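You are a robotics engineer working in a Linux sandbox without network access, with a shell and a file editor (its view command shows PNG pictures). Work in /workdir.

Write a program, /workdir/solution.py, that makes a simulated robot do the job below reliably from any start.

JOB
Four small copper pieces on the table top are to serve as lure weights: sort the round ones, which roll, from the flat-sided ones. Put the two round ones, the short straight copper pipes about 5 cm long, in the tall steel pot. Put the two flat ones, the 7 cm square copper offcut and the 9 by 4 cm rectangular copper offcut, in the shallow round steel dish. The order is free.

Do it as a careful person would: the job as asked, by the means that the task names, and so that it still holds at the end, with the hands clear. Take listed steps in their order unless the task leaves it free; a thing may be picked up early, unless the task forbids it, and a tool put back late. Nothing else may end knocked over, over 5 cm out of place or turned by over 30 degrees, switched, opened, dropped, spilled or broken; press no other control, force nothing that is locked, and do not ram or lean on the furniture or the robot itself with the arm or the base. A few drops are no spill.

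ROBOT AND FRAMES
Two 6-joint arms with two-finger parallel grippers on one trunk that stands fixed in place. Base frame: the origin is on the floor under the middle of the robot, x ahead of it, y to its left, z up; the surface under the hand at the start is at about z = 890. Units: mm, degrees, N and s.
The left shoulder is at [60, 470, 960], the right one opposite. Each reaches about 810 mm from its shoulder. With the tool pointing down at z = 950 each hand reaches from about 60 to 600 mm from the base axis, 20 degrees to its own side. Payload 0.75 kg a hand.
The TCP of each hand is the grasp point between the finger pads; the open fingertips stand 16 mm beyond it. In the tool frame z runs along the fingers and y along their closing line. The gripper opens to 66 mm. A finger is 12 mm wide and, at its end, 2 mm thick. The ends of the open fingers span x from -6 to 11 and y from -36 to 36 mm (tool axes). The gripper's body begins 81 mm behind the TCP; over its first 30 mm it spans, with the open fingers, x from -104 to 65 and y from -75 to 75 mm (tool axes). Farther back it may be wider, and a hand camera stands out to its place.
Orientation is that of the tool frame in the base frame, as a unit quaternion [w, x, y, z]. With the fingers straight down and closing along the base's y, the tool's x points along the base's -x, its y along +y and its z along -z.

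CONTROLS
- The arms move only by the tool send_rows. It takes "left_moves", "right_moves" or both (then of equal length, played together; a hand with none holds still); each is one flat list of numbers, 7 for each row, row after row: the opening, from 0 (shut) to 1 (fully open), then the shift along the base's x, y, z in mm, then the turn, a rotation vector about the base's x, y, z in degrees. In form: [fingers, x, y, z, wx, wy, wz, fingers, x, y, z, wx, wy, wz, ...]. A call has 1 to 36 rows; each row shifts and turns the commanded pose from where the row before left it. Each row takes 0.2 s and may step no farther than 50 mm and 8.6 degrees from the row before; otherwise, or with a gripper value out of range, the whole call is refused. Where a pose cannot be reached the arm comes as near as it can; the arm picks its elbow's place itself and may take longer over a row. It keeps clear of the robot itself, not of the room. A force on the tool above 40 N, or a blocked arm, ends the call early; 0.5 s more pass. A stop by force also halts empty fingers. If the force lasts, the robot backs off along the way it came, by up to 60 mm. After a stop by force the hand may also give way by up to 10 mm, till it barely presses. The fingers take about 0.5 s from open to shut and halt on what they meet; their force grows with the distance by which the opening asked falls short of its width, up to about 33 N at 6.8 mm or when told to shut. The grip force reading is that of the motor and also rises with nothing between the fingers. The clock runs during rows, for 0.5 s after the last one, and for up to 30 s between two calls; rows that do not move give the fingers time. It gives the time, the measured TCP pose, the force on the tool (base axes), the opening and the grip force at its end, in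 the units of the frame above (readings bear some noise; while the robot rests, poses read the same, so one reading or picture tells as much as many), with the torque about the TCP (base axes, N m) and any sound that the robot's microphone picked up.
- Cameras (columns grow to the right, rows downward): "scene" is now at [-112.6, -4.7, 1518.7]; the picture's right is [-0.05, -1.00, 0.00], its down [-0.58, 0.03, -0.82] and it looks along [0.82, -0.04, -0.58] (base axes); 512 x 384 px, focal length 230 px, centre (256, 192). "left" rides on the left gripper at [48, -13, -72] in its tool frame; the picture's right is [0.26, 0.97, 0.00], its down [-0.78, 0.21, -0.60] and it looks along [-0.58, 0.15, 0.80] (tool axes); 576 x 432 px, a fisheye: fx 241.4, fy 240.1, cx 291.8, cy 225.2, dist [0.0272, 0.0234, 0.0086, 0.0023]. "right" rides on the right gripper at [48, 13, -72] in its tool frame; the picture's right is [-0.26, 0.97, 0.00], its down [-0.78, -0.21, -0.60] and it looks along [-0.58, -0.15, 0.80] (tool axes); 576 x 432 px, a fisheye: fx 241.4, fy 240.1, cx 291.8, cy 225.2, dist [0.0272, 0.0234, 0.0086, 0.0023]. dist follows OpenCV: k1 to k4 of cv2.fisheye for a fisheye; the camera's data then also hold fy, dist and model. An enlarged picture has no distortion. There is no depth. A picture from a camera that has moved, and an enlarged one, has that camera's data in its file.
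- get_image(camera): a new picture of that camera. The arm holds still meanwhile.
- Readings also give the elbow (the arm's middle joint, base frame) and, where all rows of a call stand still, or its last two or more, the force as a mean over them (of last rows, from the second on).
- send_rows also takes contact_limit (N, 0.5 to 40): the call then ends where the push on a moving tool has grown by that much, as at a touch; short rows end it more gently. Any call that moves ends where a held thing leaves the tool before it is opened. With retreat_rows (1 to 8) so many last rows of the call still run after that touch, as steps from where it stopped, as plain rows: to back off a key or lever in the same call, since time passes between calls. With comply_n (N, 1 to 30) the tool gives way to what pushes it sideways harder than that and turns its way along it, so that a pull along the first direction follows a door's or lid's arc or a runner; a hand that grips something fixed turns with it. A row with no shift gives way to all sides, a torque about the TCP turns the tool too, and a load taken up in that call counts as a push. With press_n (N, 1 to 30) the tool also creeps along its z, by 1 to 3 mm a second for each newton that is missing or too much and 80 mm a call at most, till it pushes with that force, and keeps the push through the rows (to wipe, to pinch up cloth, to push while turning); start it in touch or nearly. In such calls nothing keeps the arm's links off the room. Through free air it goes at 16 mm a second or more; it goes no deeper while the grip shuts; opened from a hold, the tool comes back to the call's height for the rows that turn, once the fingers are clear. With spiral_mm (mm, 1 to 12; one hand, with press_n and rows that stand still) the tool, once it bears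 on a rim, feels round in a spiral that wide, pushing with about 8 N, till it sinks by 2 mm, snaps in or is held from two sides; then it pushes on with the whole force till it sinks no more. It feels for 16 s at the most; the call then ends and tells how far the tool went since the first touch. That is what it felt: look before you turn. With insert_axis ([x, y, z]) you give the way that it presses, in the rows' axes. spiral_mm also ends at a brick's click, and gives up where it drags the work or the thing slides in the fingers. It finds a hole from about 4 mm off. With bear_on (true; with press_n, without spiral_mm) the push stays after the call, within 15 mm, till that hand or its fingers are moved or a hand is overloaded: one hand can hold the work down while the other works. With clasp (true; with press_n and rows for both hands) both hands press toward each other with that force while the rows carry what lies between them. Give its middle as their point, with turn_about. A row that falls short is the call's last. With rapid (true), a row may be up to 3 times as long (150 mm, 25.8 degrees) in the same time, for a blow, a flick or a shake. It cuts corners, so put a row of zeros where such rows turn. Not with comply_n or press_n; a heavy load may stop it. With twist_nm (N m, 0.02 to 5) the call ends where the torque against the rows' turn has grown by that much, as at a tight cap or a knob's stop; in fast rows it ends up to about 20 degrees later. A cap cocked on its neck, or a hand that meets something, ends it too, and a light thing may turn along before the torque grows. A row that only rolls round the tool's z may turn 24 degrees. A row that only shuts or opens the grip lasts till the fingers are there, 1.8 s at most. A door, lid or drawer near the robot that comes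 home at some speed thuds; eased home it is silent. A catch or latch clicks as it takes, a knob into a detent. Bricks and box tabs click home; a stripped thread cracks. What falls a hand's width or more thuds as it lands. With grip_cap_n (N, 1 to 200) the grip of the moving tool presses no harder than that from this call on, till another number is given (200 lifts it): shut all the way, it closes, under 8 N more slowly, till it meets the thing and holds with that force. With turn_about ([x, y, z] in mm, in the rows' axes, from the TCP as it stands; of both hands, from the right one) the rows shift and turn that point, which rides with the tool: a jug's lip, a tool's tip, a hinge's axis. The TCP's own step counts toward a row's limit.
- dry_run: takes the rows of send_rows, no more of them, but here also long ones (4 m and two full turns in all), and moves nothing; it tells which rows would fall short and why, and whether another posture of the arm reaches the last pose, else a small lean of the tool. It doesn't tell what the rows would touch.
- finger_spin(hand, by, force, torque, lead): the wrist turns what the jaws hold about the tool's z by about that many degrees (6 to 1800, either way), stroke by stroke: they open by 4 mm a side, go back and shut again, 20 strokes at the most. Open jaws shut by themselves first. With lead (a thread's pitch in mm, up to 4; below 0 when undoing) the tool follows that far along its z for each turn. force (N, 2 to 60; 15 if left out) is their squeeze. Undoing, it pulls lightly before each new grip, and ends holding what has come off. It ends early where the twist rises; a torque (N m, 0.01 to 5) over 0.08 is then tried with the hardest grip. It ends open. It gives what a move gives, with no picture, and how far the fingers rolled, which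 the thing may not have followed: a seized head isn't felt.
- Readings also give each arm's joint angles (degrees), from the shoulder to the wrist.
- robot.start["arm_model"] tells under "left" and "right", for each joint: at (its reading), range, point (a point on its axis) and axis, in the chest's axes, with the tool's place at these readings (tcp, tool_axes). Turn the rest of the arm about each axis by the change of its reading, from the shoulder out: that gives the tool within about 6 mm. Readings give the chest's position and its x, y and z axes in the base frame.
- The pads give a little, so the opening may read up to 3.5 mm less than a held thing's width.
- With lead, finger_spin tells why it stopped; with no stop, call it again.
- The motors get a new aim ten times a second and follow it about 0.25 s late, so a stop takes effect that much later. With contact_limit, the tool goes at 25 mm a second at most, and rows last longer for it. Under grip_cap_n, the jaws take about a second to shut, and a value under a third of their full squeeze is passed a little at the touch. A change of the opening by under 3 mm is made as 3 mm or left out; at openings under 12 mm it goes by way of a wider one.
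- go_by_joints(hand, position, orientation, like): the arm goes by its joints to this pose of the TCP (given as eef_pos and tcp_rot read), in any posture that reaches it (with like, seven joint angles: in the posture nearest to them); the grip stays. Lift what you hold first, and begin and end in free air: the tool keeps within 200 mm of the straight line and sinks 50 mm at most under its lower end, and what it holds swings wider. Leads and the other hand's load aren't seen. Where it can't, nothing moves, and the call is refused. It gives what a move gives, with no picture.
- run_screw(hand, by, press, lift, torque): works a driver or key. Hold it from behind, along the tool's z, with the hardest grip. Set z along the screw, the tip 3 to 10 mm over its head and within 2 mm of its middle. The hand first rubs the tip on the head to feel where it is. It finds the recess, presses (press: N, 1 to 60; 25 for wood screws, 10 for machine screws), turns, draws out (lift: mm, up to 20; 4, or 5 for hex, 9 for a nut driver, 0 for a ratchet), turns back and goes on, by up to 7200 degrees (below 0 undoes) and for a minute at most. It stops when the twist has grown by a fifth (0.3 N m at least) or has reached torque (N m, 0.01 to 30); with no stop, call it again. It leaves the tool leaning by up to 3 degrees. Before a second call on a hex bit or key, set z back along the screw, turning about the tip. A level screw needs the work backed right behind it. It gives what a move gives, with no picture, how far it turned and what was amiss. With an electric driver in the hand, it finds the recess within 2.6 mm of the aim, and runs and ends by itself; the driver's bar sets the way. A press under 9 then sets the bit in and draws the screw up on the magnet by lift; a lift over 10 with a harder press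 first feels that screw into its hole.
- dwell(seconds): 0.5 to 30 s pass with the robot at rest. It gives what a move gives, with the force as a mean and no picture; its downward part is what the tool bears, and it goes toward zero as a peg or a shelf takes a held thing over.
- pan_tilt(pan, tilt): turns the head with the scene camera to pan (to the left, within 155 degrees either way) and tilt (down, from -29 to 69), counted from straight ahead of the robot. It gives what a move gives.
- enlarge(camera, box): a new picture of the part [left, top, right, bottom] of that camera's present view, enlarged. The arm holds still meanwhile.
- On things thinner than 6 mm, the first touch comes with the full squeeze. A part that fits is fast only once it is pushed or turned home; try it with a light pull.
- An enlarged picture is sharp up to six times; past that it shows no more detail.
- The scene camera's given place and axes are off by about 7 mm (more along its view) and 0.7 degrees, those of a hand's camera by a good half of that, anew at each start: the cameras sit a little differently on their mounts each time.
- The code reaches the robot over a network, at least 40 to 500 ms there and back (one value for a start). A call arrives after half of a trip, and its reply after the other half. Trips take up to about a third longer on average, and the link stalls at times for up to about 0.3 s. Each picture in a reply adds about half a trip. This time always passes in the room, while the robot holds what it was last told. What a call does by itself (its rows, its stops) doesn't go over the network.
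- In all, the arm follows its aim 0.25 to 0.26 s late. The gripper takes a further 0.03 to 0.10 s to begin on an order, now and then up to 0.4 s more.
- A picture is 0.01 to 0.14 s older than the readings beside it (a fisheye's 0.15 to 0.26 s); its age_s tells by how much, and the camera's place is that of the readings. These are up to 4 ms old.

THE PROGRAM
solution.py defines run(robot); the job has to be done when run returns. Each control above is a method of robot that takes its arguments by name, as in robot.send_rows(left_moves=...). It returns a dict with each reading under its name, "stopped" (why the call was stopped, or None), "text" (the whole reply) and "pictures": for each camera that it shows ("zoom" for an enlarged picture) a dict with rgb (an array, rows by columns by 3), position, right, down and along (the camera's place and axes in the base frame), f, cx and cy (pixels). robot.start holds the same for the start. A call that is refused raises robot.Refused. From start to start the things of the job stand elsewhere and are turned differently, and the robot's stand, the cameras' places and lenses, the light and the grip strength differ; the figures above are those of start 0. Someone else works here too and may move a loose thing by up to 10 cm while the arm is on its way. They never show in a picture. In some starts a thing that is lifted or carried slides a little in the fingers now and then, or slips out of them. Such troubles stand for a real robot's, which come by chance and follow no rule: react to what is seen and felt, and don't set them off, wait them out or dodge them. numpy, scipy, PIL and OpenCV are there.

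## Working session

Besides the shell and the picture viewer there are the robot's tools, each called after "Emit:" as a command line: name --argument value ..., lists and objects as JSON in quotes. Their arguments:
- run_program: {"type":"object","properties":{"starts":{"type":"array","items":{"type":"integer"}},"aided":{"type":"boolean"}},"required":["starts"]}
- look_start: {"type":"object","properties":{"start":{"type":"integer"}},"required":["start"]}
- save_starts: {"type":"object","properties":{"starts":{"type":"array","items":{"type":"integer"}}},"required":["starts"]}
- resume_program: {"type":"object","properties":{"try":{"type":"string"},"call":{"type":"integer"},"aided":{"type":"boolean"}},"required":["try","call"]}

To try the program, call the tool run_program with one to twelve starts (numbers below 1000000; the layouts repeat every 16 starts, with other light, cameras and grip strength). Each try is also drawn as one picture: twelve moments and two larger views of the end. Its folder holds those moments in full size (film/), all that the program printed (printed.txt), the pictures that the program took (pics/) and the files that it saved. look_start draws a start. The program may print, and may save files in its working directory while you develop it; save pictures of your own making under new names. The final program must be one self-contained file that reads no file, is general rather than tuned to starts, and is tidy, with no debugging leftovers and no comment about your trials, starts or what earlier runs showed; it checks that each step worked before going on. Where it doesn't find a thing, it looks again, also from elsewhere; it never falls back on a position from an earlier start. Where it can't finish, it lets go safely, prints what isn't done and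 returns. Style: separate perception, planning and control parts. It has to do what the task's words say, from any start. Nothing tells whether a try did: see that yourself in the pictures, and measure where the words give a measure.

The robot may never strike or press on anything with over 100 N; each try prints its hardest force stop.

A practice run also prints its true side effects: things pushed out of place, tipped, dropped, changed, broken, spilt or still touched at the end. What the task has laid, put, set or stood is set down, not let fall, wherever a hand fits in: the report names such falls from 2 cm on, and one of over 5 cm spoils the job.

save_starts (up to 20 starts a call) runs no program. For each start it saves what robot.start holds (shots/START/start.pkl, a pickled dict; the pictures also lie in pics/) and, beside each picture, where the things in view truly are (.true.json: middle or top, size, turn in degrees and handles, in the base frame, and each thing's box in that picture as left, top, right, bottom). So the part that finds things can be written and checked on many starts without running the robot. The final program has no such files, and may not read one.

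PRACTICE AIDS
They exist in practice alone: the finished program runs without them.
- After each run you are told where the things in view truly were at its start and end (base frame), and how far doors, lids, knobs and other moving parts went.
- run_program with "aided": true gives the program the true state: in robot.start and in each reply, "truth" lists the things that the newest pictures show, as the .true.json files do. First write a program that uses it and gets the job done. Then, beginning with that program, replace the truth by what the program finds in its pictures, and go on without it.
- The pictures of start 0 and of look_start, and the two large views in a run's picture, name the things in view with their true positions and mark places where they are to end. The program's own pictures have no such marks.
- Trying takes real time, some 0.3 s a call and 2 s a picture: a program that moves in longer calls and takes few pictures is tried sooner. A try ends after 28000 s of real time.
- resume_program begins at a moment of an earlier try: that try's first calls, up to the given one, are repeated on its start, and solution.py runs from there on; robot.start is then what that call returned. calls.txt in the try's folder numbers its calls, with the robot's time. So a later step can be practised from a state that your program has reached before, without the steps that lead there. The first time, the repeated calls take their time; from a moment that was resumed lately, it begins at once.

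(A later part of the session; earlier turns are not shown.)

Emit:
resume_program --try "007_start5" --call 56 --aided true

```text
start 5: the program ran to its end; ended at 248 s after 120 calls; force stops 0; side effects: none; picture: runs/008_start5/film.png
truly, at the start (base frame, mm): short copper pipe middle [340.0, 95.0, 930.0], turned -121.0 degrees; steel quench pot middle [514.0, 76.0, 948.0], turned -87.0 degrees; short copper pipe middle [327.0, -8.0, 930.0], turned -76.0 degrees; copper offcut middle [332.0, -17.0, 922.0], turned 14.0 degrees; dish top [366.0, -180.0, 904.0], turned -90.0 degrees; copper offcut middle [337.0, 85.0, 922.0], turned -121.0 degrees; firebrick middle [326.0, 40.0, 906.0], turned -90.0 degrees; steel parts dish middle [366.0, -180.0, 911.0], turned -90.0 degrees
truly, at the end (base frame, mm): steel quench pot middle [513.0, 77.0, 948.0], turned -89.0 degrees; copper offcut middle [367.0, -171.0, 904.0], turned 44.0 degrees; dish top [357.0, -182.0, 904.0], turned -87.0 degrees; copper offcut middle [383.0, -164.0, 905.0], turned -105.0 degrees; wooden mallet middle [346.0, -400.0, 920.0], turned -86.0 degrees; steel parts dish middle [357.0, -182.0, 911.0], turned -87.0 degrees; first bend of the curved copper strip middle [603.0, 372.0, 890.0], turned to 0.0 degrees (shut 0.0, open 70.0); second bend of the curved copper strip middle [604.0, 327.0, 890.0], turned to 0.0 degrees (shut 0.0, open 70.0); third bend of the curved copper strip middle [608.0, 281.0, 890.0], turned to 0.0 degrees (shut 0.0, open 70.0); firebrick middle [326.0, 40.0, 906.0], turned -90.0 degrees; curved copper strip middle [614.0, 236.0, 890.0], turned -90.0 degrees
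truly, parts that move: first bend of the curved copper strip turns from 0 (shut) to 70 (open) degrees: 0 at the start, 0 to 0 on the way, 0 at the end; second bend of the curved copper strip turns from 0 (shut) to 70 (open) degrees: 0 at the start, 0 to 0 on the way, 0 at the end; third bend of the curved copper strip turns from 0 (shut) to 70 (open) degrees: 0 at the start, 0 to 0 on the way, 0 at the end; fifth bend of the curved copper strip turns from 0 (shut) to 70 (open) degrees: 0 at the start, 0 to 0 on the way, 0 at the end; fourth bend of the curved copper strip turns from 0 (shut) to 70 (open) degrees: 0 at the start, 0 to 0 on the way, 0 at the end; sixth bend of the curved copper strip turns from 0 (shut) to 70 (open) degrees: 0 at the start, 0 to 0 on the way, 0 at the end
-0.2  1.1] [ 0.1 -0.1 -0.1] sd [0.4 0.3 0.2] chi 1 left [-0.  -0.   0.1]
pressed tip [344.6  87.5 926.2] miss [1.6 2.5 3.2] F [7.5, 14.2, 18.6] w 0.0 23.4 q [62. 44. 48.  3. 67. -2.]
dragged tip [288.4  55.5 926.1] miss [3.4 0.5 3.1] F [10.2, 19.6, 5.1] w 0.0 23.1 q [66. 30. 72.  1. 57.  4.]
{'name': 'copper offcut', 'centre': [283.0, 58.0, 922.0], 'size': [70.0, 70.0, 1.0], 'yaw': -121.0, 'tilt': 0, 'foot_top_z': [922.0, 923.0]} [279.  55. 923.]
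up tip [285.5  57.6 972.1] F [-0.3, -1.8, -8.2] w 0.0 23.0 q [66. 28. 66.  1. 64.  3.]
{'name': 'copper offcut', 'centre': [283.0, 58.0, 922.0], 'size': [70.0, 70.0, 1.0], 'yaw': -121.0, 'tilt': 0, 'foot_top_z': [922.0, 923.0]}
s 20 L 88.85935704896241 q [ 85.6  43.   65.5 -59.9  78.9  14. ]
fix  surprise [-0.6  0.4 -0.1] [-0.   0.1  0.1] sd [0.4 0.7 0.5] chi 1 left [-0.1  0.   0. ]
fix  surprise [-0.1  0.5  0.8] [ 0.1 -0.1  0. ] sd [0.4 0.5 0.4] chi 2 left [-0.1  0.2  0.1]
pre tip [243.6  58.1 937.1] miss [-0.1  0.1 -0.6] F [-1.2, -12.8, 1.3] w 65.8 0.1 q [ 89.  43.  66. -59.  82.  15.]
fix  surprise [ 0.8 -0.  -0.7] [-0.1 -0.  -0.2] sd [0.3 0.4 0.3] chi 4 left [ 0.4  0.1 -0.2]
in tip [279.8  57.2 937.2] miss [ 1.2 -0.8 -0.5] F [-0.4, -5.7, 1.5] w 65.8 0.1 q [ 86.  43.  66. -60.  79.  14.]
shut tip [273.8  59.2 961.1] miss [1.2 1.2 3. ] F [0.7, -1.3, -7.3] w 0.0 27.6 q [ 86.  42.  63. -59.  81.  12.]
{'name': 'copper offcut', 'centre': [299.0, 59.0, 947.0], 'size': [70.0, 70.0, 1.0], 'yaw': -118.0, 'tilt': 30, 'foot_top_z': [923.0, 971.0]}
lift tip [ 272.3   58.3 1006.1] F [1.2, -0.5, -8.4] w 0.0 28.0 q [ 86.  39.  59. -58.  84.   5.]
{'name': 'copper offcut', 'centre': [298.0, 59.0, 992.0], 'size': [70.0, 70.0, 1.0], 'yaw': -118.0, 'tilt': 30, 'foot_top_z': [968.0, 1016.0]}
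in hand [ 3.4 -0.7 45.3]
guess [ 4.   0.  33.7]
q [ 46.7   1.4 109.7  -8.2  45.9 -67. ]
down tip [ 372.3 -170.5  956.2] miss [-2.2  1.4  0.6] F [1.5, 1.3, 6.1] w 0.0 27.5 q [ 47.   1. 110.  -8.  46. -67.]
{'name': 'copper offcut', 'centre': [383.0, -162.0, 927.0], 'size': [70.0, 70.0, 1.0], 'yaw': -73.0, 'tilt': 65, 'foot_top_z': [884.0, 970.0]}
laid tip [ 338.1 -192.2  918. ] miss [-0.2  0.6  5.5] F [11.4, 9.3, 0.5] w 40.2 0.1 q [ 49.  -3. 123. -12.  37. -61.]
{'name': 'copper offcut', 'centre': [383.0, -164.0, 905.0], 'size': [70.0, 70.0, 1.0], 'yaw': -105.0, 'tilt': 0, 'foot_top_z': [905.0, 905.0]}
{'name': 'copper offcut', 'centre': [383.0, -164.0, 905.0], 'size': [70.0, 70.0, 1.0], 'yaw': -105.0, 'tilt': 0, 'foot_top_z': [905.0, 905.0]}
```

```bash
cd /workdir; ls; ls src dev runs; wc -l src/*.py; cat src/a_geometry.py src/c_handeye.py
```

```text
dev
pics
runs
shots
solution.py
src
start0
dev:
__pycache__
a.png
allr.pkl
exp.py
lib.py
m0.png
m1.png
m2.png
m3.png
mont.py
reg.py
t1.py
t2.py
t3.py
t4.py
t5.py
t6.py
t7.py

runs:
002_start0
003_start0
004_start0
005_start0
005_start10
005_start5
006_start5
007_start5
008_start5

src:
a_geometry.py
c_handeye.py
d_kinematics.py
f_arm.py
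  167 src/a_geometry.py
  126 src/c_handeye.py
  129 src/d_kinematics.py
  131 src/f_arm.py
  553 total
import copy
import itertools
from dataclasses import dataclass, field

import cv2
import numpy as np
from scipy.optimize import least_squares
from scipy.spatial.transform import Rotation

# ----------------------------------------------------------------------------
# Sizes of the things and of the hand (mm, degrees)
# ----------------------------------------------------------------------------
TABLE_Z = 890.0
BRICK_SIZE = np.array([229.0, 114.0, 32.0])
BRICK_Z = TABLE_Z + BRICK_SIZE[2]
PIPE_RADIUS, PIPE_LENGTH = 7.5, 45.5
SHEET_THICKNESS = 1.0
SHEET_SIZES = {"square offcut": (70.0, 70.0), "rectangular offcut": (90.0, 40.0)}

FULL_GAP = 66.0
TIP = np.array([4.0, 0.0, 16.0])  # middle between the fingertips, tool frame
TIP_HALF_WIDTH = 5.0
X, Y, Z = np.eye(3)


class Trouble(Exception):
    """A step could not be done or did not work."""


# ----------------------------------------------------------------------------
# Geometry
# ----------------------------------------------------------------------------
def unit(v):
    v = np.asarray(v, float)
    return v / np.linalg.norm(v, axis=-1, keepdims=True)


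def level(v):
    return np.asarray(v, float) * [1, 1, 0]


def turn(vector):
    return Rotation.from_rotvec(np.asarray(vector, float), degrees=True).as_matrix()


def turn_of(matrix):
    return Rotation.from_matrix(matrix).as_rotvec(degrees=True)


def heading(yaw):
    a = np.radians(yaw)
    return np.stack([np.cos(a), np.sin(a), np.zeros_like(a)], -1)


def yaw_of(v):
    return np.degrees(np.arctan2(v[1], v[0]))


def wrap(angle, period=360.0):
    return (angle + period / 2) % period - period / 2


def tool_axes(pointing, closing):
    z = unit(pointing)
    y = unit(closing - z * (closing @ z))
    return np.column_stack([np.cross(y, z), y, z])


def leaning(direction, lean):
    """Downward direction that leans by some degrees toward a level direction."""
    a = np.radians(lean)
    return unit(level(direction)) * np.sin(a) - Z * np.cos(a)


def span(low, high, step):
    return np.linspace(low, high, int(round((high - low) / step)) + 1)


def lattice(*axes):
    return np.stack(np.meshgrid(*axes, indexing="ij"), -1).reshape(-1, len(axes))


@dataclass
class Pose:
    p: np.ndarray
    R: np.ndarray

    @staticmethod
    def placing(local, point, R):
        """The pose with axes R that has its point `local` at `point`."""
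        return Pose(point - R @ local, R)

    def __matmul__(self, other):
        return Pose(self.at(other.p), self.R @ other.R)

    def at(self, local):
        return np.asarray(local) @ self.R.T + self.p

    def local(self, point):
        return (np.asarray(point) - self.p) @ self.R

    def inverse(self):
        return Pose(-self.p @ self.R, self.R.T)

    def shifted(self, shift):
        return Pose(self.p + shift, self.R)

    def twisted(self, twist, pivot=None):
        """Shifted by twist[:3] and turned by twist[3:] about the pivot."""
        pivot = self.p if pivot is None else pivot
        R = turn(twist[3:])
        return Pose(pivot + R @ (self.p - pivot) + twist[:3], R @ self.R)

    def twist_to(self, other):
        return np.r_[other.p - self.p, turn_of(other.R @ self.R.T)]


class View:
    """A picture with the camera that took it."""

    def __init__(self, picture):
        axes = np.column_stack([picture["right"], picture["down"], picture["along"]])
        self.pose = Pose(np.array(picture["position"], float), Rotation.from_matrix(axes).as_matrix())
        self.focal = np.array([picture["f"], picture.get("fy", picture["f"])])
        self.centre = np.array([picture["cx"], picture["cy"]])
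        self.fisheye = picture.get("dist")
        self.rgb = np.asarray(picture["rgb"], np.float32)
        self.size = np.array(self.rgb.shape[1::-1])

    def placed(self, pose):
        view = copy.copy(self)
        view.pose = pose
        return view

    def project(self, points):
        c = self.pose.local(points)
        if self.fisheye is None:
            return c[..., :2] / np.maximum(c[..., 2:], 1e-6) * self.focal + self.centre - 0.5
        r = np.hypot(c[..., 0], c[..., 1]) + 1e-9
        angle = np.arctan2(r, c[..., 2])
        bent = angle * np.polyval([*self.fisheye[::-1], 1], angle ** 2)
        return c[..., :2] * (bent / r)[..., None] * self.focal + self.centre

    def normals(self, points, tangents, outward):
        """Pixels of points on an outline, and its normals there toward the side of `outward`."""
        uv = self.project(points)
        along = self.project(points + 0.1 * tangents) - uv
        normal = unit(along[..., ::-1] * [1, -1] + 1e-12)
        side = np.sum((self.project(points + 0.1 * outward) - uv) * normal, -1, keepdims=True)
        return uv, normal * np.where(side < 0, -1, 1)

    def shows(self, uv, margin=3):
        return np.all((uv > margin) & (uv < self.size - 1 - margin), -1)


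def sample(image, uv):
    """Values of an image at pixel positions of any array shape."""
    flat = np.asarray(uv, np.float32).reshape(-1, 2)
    padded = np.pad(flat, ((0, -len(flat) % 1024), (0, 0))).reshape(-1, 1024, 2)
    values = cv2.remap(image, padded, None, cv2.INTER_LINEAR, borderMode=cv2.BORDER_REPLICATE)
    return values.reshape(-1, *image.shape[2:])[:len(flat)].reshape(uv.shape[:-1] + image.shape[2:])


def blur(image, sigma):
    return cv2.GaussianBlur(image, (0, 0), sigma)


# ----------------------------------------------------------------------------
# Perception: where a hand camera and its fingers truly are
# ----------------------------------------------------------------------------
def finger_outline(gap):
    """Points, tangents and outward directions of the finger edges that a hand camera sees."""
    points, tangents, outward = [], [], []
    for side in (1, -1):
        back = np.array([TIP[0] + TIP_HALF_WIDTH, side * (gap / 2 + 2.2), TIP[2]])
        inner = np.array([TIP[0] - TIP_HALF_WIDTH, side * gap / 2, TIP[2]])
        for start, tangent, lengths, out in (
                (back, [0.21, side * 0.41, -1], span(2, 40, 3), [1, side, 0]),
                (inner, [-0.35, side * 0.10, -1], span(2, 44, 3), [-1, -side, 0]),
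                (inner, X, span(1.5, 8.5, 1), [0, -side, 1])):
            points += [start + length * np.array(tangent) for length in lengths]
            tangents += [tangent] * len(lengths)
            outward += [out] * len(lengths)
    return np.array(points), np.array(tangents, float), np.array(outward, float)


def locate_mount(views, mount, gap):
    """The camera's pose in the tool frame, from the open fingers in some of its pictures."""
    points, tangents, outward = finger_outline(gap)
    greys = [blur(np.log(view.rgb.mean(-1) + 10), 0.8) for view in views]
    camera = views[0].placed(mount)
    _, normal = camera.normals(points, tangents, outward)

    def contrast(uv, reach):
        steps = [sample(g, uv + reach * normal) - sample(g, uv - reach * normal) for g in greys]
        return np.mean(np.clip(steps, -0.2, 0.5), 0)

    shifts = lattice(*[span(-15, 15, 1.25)] * 3)
    shift = shifts[contrast(camera.project(points - shifts[:, None]), 2.5).mean(-1).argmax()]
    for reach in (4, 2):
        trials = camera.project(points - shift) + span(-reach, reach, 0.25)[:, None, None] * normal
        strength = contrast(trials, 1.0)
        found = trials[strength.argmax(0), np.arange(len(points))]
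        weight = np.clip(strength.max(0) / 0.3, 0, 1)
        fit = least_squares(lambda s: np.sum((camera.project(points - s) - found) * normal, -1) * weight,
                            shift, loss="cauchy", f_scale=0.5)
        shift = fit.x
    agreeing = (np.abs(fit.fun) < weight) & (weight > 0.3)
    if min(half.mean() for half in np.split(agreeing, 2)) < 0.5:
        return None
    return mount.shifted(shift)


def brick_grid(brick, step, margin):
    half = BRICK_SIZE[:2] / 2 + margin
    u, v = np.meshgrid(np.arange(-half[0], half[0], step), np.arange(-half[1], half[1], step))
    return brick.at(np.stack([u, v, 0 * u], -1))


def texture(view, grid, fine, coarse):
    """The grain of the brick as seen on a grid, free of light and contrast."""
    green = np.log(sample(view.rgb[..., 1].copy(), view.project(grid)) + 10)
    grain = blur(green, fine) - blur(green, coarse)
    return grain / np.sqrt(blur(grain ** 2, 1.5 * coarse) + 0.008 ** 2)


def peak(scores):
    """Sub-pixel place and height of the best score, or None if it lies on the border."""
    i, j = np.unravel_index(scores.argmax(), scores.shape)
    if not (0 < i < scores.shape[0] - 1 and 0 < j < scores.shape[1] - 1):
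        return None
    offset = [0.5 * (a - c) / (a - 2 * b + c - 1e-9) for a, b, c in (scores[i - 1:i + 2, j], scores[i, j - 1:j + 2])]
    return np.add((i, j), offset), scores[i, j]


def align_roughly(view, reference, brick):
    """The camera pose that lays the whole brick over its picture from the head."""
    step, margin, search = 2.0, 10, 70
    wanted = texture(reference, brick_grid(brick, step, margin), 1, 6)
    grid = brick_grid(brick, step, margin + search)
    best = (-1, view.pose)
    for spin, rise in itertools.product(span(-9, 9, 3), (-12, 0, 12)):
        pose = view.pose.twisted(np.r_[0, 0, rise, 0, 0, spin], brick.p)
        found = peak(cv2.matchTemplate(texture(view.placed(pose), grid, 1, 6), wanted, cv2.TM_CCOEFF_NORMED))
        if found and found[1] > best[0]:
            row, column = found[0] * step - search
            best = (found[1], pose.shifted(-brick.R @ [column, row, 0]))
    return best[1]


def match_patches(view, reference, brick, covered, step, half, search):
    """Points of the brick's bare top, the pixels that show them, and how well they match."""
    grid = brick_grid(brick, step, search * step)
    scale = (1.0, 4.0) if step < 1 else (0.9, 3.5)
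    wanted, seen = texture(reference, grid, *scale), texture(view, grid, *scale)
    hidden, inside = covered(grid), view.shows(view.project(grid))
    edge = search + half + 2
    matches = []
    for i in np.linspace(edge, grid.shape[0] - edge - 1, 9).astype(int):
        for j in np.linspace(edge, grid.shape[1] - edge - 1, 19).astype(int):
            patch = np.s_[i - half:i + half + 1, j - half:j + half + 1]
            if hidden[patch].mean() > (0.1 if step < 1 else 0.5) or not inside[patch].all():
                continue
            window = seen[i - half - search:i + half + search + 1, j - half - search:j + half + search + 1]
            found = peak(cv2.matchTemplate(window, wanted[patch], cv2.TM_CCOEFF_NORMED))
            if found and found[1] > 0.3:
                row, column = (found[0] - search) * step
                matches.append([*grid[i, j], *view.project(grid[i, j] + brick.R @ [column, row, 0]), found[1]])
    matches = np.reshape(matches, (-1, 6))
    return matches[:, :3], matches[:, 3:5], matches[:, 5]


def locate_camera(view, reference, brick, covered, rough):
    """A hand camera's true pose and the information matrix of its twist, from the brick's grain."""
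    pose = align_roughly(view, reference, brick) if rough else view.pose
    for step, half, search, slack in ((1.0, 18, 16, 3.0), (1.0, 14, 7, 1.5), (0.5, 20, 5, 0.7)):
        points, uv, weight = match_patches(view.placed(pose), reference, brick, covered, step, half, search)
        if len(points) < 10:
            return None

        def misfit(twist):
            error = view.placed(pose.twisted(twist)).project(points) - uv
            return np.r_[(error * weight[:, None]).ravel(), twist[:3] / 20, twist[3:] / 5]

        fit = least_squares(misfit, np.zeros(6), loss="cauchy", f_scale=4 * slack)
        fit = least_squares(misfit, fit.x, loss="cauchy", f_scale=slack)
        pose = pose.twisted(fit.x)
    agreeing = np.linalg.norm(view.placed(pose).project(points) - uv, axis=1) < 1.0
    if agreeing.sum() < max(10, 0.5 * len(points)):
        return None
    return pose, fit.jac.T @ fit.jac
```

```bash
cd /workdir; cat src/d_kinematics.py src/f_arm.py
```

```text
# ----------------------------------------------------------------------------
# Planning: the arm's kinematics, with the errors that the hand camera has shown
# ----------------------------------------------------------------------------
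def spin(angle):
    c, s = np.cos(np.radians(angle)), np.sin(np.radians(angle))
    return np.array([[c, -s, 0], [s, c, 0], [0, 0, 1]])


def pitch(angle):
    c, s = np.cos(np.radians(angle)), np.sin(np.radians(angle))
    return np.array([[c, 0, s], [0, 1, 0], [-s, 0, c]])


class Kinematics:
    """Joints: waist, shoulder, elbow, forearm roll, wrist bend, tool roll; both arms counted alike."""

    MOVING = [0, 1, 3, 4, 5, 6]
    LEAST_ELBOW_BEND, LEAST_WRIST_BEND, JOINT_MARGIN = 17.0, 15.0, 5.0
    # joint offsets, sag of the joints, shift and tilt of the stand, shift and turn of the tool
    PRIOR = np.r_[1, 1, 1, 2.5, 2.5, 3, [0.7] * 5, 12, 12, 4, 0.6, 0.6, 0.6, [1.0] * 3, [0.5] * 3]

    def __init__(self, start, side):
        model = start["arm_model"][side]
        points = np.array(model["point"])
        mirror = np.sign(model["axis"][0][2])
        self.signs = np.array([mirror, 1, 1, mirror, 1, mirror])
        self.shoulder = points[1] + start["chest position"]
        upper = points[3] - points[1]
        self.upper, self.fore = np.linalg.norm(upper), np.linalg.norm(points[5] - points[3])
        self.hand = np.linalg.norm(model["tcp"] - points[5])
        self.crook = np.degrees(np.arccos(upper[2] / self.upper)) - abs(model["at"][1])
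        outward = unit(level(points[5] - points[1]))
        self.crook = np.degrees(np.arctan2(upper @ outward, upper[2])) - model["at"][1]
        self.limits = np.array(model["range"])[self.MOVING] + [self.JOINT_MARGIN, -self.JOINT_MARGIN]
        self.limits[2, 0] = self.crook + self.LEAST_ELBOW_BEND
        self.limits[4, 0] = self.LEAST_WRIST_BEND
        self.errors = np.zeros(len(self.PRIOR))
        self.doubt = np.diag(self.PRIOR ** 2)
        self.last_seen = None

    def joints(self, reading):
        return np.array(reading)[self.MOVING] * self.signs

    def chain(self, q):
        """The tool's pose by the motors, a point on each joint's axis, and these axes."""
        waist = spin(q[0])
        elbow = self.shoulder + waist @ pitch(q[1] + self.crook)[:, 2] * self.upper
        fore = waist @ pitch(q[1] + q[2])
        wrist = elbow + fore[:, 2] * self.fore
        rolled = fore @ spin(q[3])
        R = rolled @ pitch(q[4]) @ spin(q[5])
        points = np.array([self.shoulder, self.shoulder, elbow, wrist, wrist, wrist])
        axes = np.array([Z, waist[:, 1], waist[:, 1], fore[:, 2], rolled[:, 1], R[:, 2]])
        return Pose(wrist + R[:, 2] * self.hand, R), points, axes

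    def motor_pose(self, q):
        return self.chain(q)[0]

    def motor_joints(self, pose):
        """Joint angles for a pose by the motors; the elbow is straight where it is out of reach."""
        arm = pose.p - pose.R[:, 2] * self.hand - self.shoulder
        cosine = (arm @ arm - self.upper ** 2 - self.fore ** 2) / (2 * self.upper * self.fore)
        bend = np.arccos(np.clip(cosine, -1, 1))
        shoulder = np.arctan2(np.hypot(arm[0], arm[1]), arm[2]) - np.arctan2(
            self.fore * np.sin(bend), self.upper + self.fore * np.cos(bend))
        q = [yaw_of(arm), np.degrees(shoulder) - self.crook, np.degrees(bend) + self.crook]
        W = (spin(q[0]) @ pitch(q[1] + q[2])).T @ pose.R
        wrist = [np.arctan2(W[1, 2], W[0, 2]), np.arccos(np.clip(W[2, 2], -1, 1)), np.arctan2(W[2, 1], -W[2, 0])]
        return np.r_[q, np.degrees(wrist)]

    def loads(self, q):
        """The torque of the arm's weight on each joint, as a share of its greatest."""
        pose, points, axes = self.chain(q)
        masses = (((points[1] + points[2]) / 2, 0.8, 1), ((points[2] + points[3]) / 2, 0.8, 2),
                  (pose.at([-8, 0, -110]), 0.9, 5))
        torque = np.zeros(6)
        for centre, mass, last in masses:
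            torque[:last + 1] += mass * np.sum(np.cross(centre - points, -Z) * axes, -1)[:last + 1]
        return torque / [1, 1000, 500, 80, 80, 80]

    def error_effects(self, q):
        """The twist of the tool for a unit of each error."""
        pose, points, axes = self.chain(q)

        def hinges(hinge_axes, hinge_points):
            return np.hstack([np.radians(np.cross(hinge_axes, pose.p - hinge_points)), hinge_axes])

        def slides(slide_axes):
            return np.hstack([slide_axes, np.zeros((3, 3))])

        joints = hinges(axes, points)
        return np.vstack([joints, (joints * self.loads(q)[:, None])[1:], slides(np.eye(3)),
                          hinges(np.eye(3), np.array([400, 0, BRICK_Z])),
                          slides(pose.R.T), hinges(pose.R.T, pose.at(TIP))]).T

    def true_pose(self, q):
        return self.motor_pose(q).twisted(self.error_effects(q) @ self.errors)

    def solve(self, pose):
        """Joint angles that truly give this pose."""
        q = self.motor_joints(pose)
        for _ in range(4):
            twist = self.error_effects(q) @ self.errors
            q = self.motor_joints(Pose(pose.p - twist[:3], turn(-twist[3:]) @ pose.R))
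        return q

    def slack(self, q):
        """Degrees to the nearest joint limit; below zero the angles cannot be used."""
        return min((q - self.limits[:, 0]).min(), (self.limits[:, 1] - q).min())

    def learn(self, q, seen, noise):
        """Takes in a true tool pose seen at these angles; False if it is past belief."""
        doubt = self.doubt.copy()
        if self.last_seen is not None:
            moved = min(np.abs(q - self.last_seen).max() / 30, 1)
            doubt[:6, :6] += np.diag([0.05, 0.08, 0.08, 0.15, 0.15, 0.15]) ** 2 * (0.1 + moved)
        effects = self.error_effects(q)
        surprise = self.motor_pose(q).twist_to(seen) - effects @ self.errors
        spread = effects @ doubt @ effects.T + noise + np.diag([0.3] * 3 + [0.1] * 3) ** 2
        self.chi = surprise @ np.linalg.solve(spread, surprise)
        if self.chi > 150:
            return False
        gain = doubt @ effects.T @ np.linalg.inv(spread)
        self.errors = self.errors + gain @ surprise
        self.doubt = doubt - gain @ effects @ doubt
        self.last_seen = q
        return True


# ----------------------------------------------------------------------------
# Control: one arm
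# ----------------------------------------------------------------------------
class Link:
    """The robot, with its newest readings."""

    def __init__(self, robot):
        self.robot = robot
        self.readings = dict(robot.start)

    def call(self, name, **arguments):
        try:
            reply = getattr(self.robot, name)(**arguments)
        except self.robot.Refused as refusal:
            raise Trouble(f"{name} was refused: {refusal}") from refusal
        self.readings.update(reply)
        return reply

    def picture(self, camera):
        return View(self.call("get_image", camera=camera)["pictures"][camera])

    def enlarged(self, camera, box):
        return View(self.call("enlarge", camera=camera, box=[float(v) for v in box])["pictures"]["zoom"])


def eased(length, speed):
    """Shares of a way, one for each row, that start and end softly."""
    count = max(1, int(np.ceil(length / (speed * 0.2))))
    weights = np.ones(count) if count < 2 else np.r_[0.5, np.ones(count - 1), 0.5, 0.2]
    return np.cumsum(weights) / weights.sum()


class Arm:
    """Moves the true tool along paths, leading each joint by what its friction holds back."""

    def __init__(self, link, side):
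        self.link, self.side = link, side
        start = link.robot.start
        self.kin = Kinematics(start, side)
        self.gap = FULL_GAP
        self.lead = np.zeros(6)
        self.first_view = View(start["pictures"][side])
        w, *xyz = start[f"{side}_tcp_rot"]
        tool = Pose(np.array(start[f"{side}_eef_pos"]), Rotation.from_quat([*xyz, w]).as_matrix())
        self.mount = tool.inverse() @ self.first_view.pose
        self.calibrated = False

    def reading(self, name):
        return self.link.readings[f"{self.side}_{name}"]

    @property
    def q(self):
        return self.kin.joints(self.reading("joint angles"))

    @property
    def pose(self):
        return self.kin.true_pose(self.q)

    @property
    def width(self):
        return self.reading("gripper_width")

    def view(self):
        return self.link.picture(self.side).placed(self.pose @ self.mount)

    def friction(self, q):
        """How far each joint trails its command while it moves slowly."""
        load = np.abs(self.kin.loads(q))
        return np.array([0.15, 0.55 + 0.75 * load[1], 0.25 + 0.25 * load[2], 0.25, 0.3, 0.25])

    def play(self, path, gaps=None, hold=1, free=True, **options):
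        """Runs through joint angles, one set a row; returns why the robot stopped, if it did."""
        gaps = list(gaps) if gaps is not None else [self.gap] * len(path)
        start = reached = self.q
        command = self.kin.motor_pose(start + self.lead)
        lead, way, rows = self.lead.copy(), np.zeros(6), []
        for q, gap in zip(path, gaps):
            moves = np.abs(q - reached) > 0.08
            way = np.where(moves, np.sign(q - reached), way)
            reached = np.where(moves, q, reached)
            lead = np.where(moves, way * self.friction(q), lead)
            goal = self.kin.motor_pose(q + lead)
            twist = command.twist_to(goal)
            parts = int(max(np.linalg.norm(twist[:3]) / 48, np.linalg.norm(twist[3:]) / 8.3)) + 1
            rows += [[gap / FULL_GAP, *(twist / parts)]] * parts
            command = goal
        self.gap = gaps[-1]
        rows += [[self.gap / FULL_GAP, 0, 0, 0, 0, 0, 0]] * hold
        for first in range(0, len(rows), 36):
            moves = [float(value) for row in rows[first:first + 36] for value in row]
            stopped = self.link.call("send_rows", **{f"{self.side}_moves": moves}, **options)["stopped"]
            if stopped:
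                self.lead = np.zeros(6)
                return stopped
        self.lead = path[-1] + lead - self.q
        if free:
            friction = self.friction(self.q)
            sliding = np.abs(self.q - start) > 0.5
            self.lead = np.where(sliding & (way * (self.q - start) > 0), way * friction,
                                 np.clip(self.lead, -friction, friction))
        return None

    def line_path(self, start, goal, speed):
        twist = start.twist_to(goal)
        length = max(np.linalg.norm(twist[:3]), 4 * np.linalg.norm(twist[3:]))
        return [self.kin.solve(start.twisted(share * twist)) for share in eased(length, speed)]

    def line(self, goal, speed=100, **options):
        return self.play(self.line_path(self.pose, goal, speed), **options)

    def swing(self, goal, speed=150):
        start, end = self.q, self.kin.solve(goal)
        twist = self.pose.twist_to(goal)
        length = max(np.linalg.norm(twist[:3]), 4.5 * np.linalg.norm(twist[3:]), 4 * np.abs(end - start).max())
        return self.play([start + share * (end - start) for share in eased(length, speed)])

    def settle(self, goal, within=1.5, tries=5):
        for _ in range(tries):
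            miss = np.linalg.norm(self.pose.at(TIP) - goal.at(TIP))
            if miss < within:
                break
            q, end = self.q, self.kin.solve(goal)
            self.play([q + share * (end - q) for share in (0.5, 0.85, 1)])
        return np.linalg.norm(self.pose.at(TIP) - goal.at(TIP))

    def grip(self, gap, **options):
        self.gap = gap
        moves = [gap / FULL_GAP, 0, 0, 0, 0, 0, 0]
        return self.link.call("send_rows", **{f"{self.side}_moves": moves}, **options)["stopped"]
```

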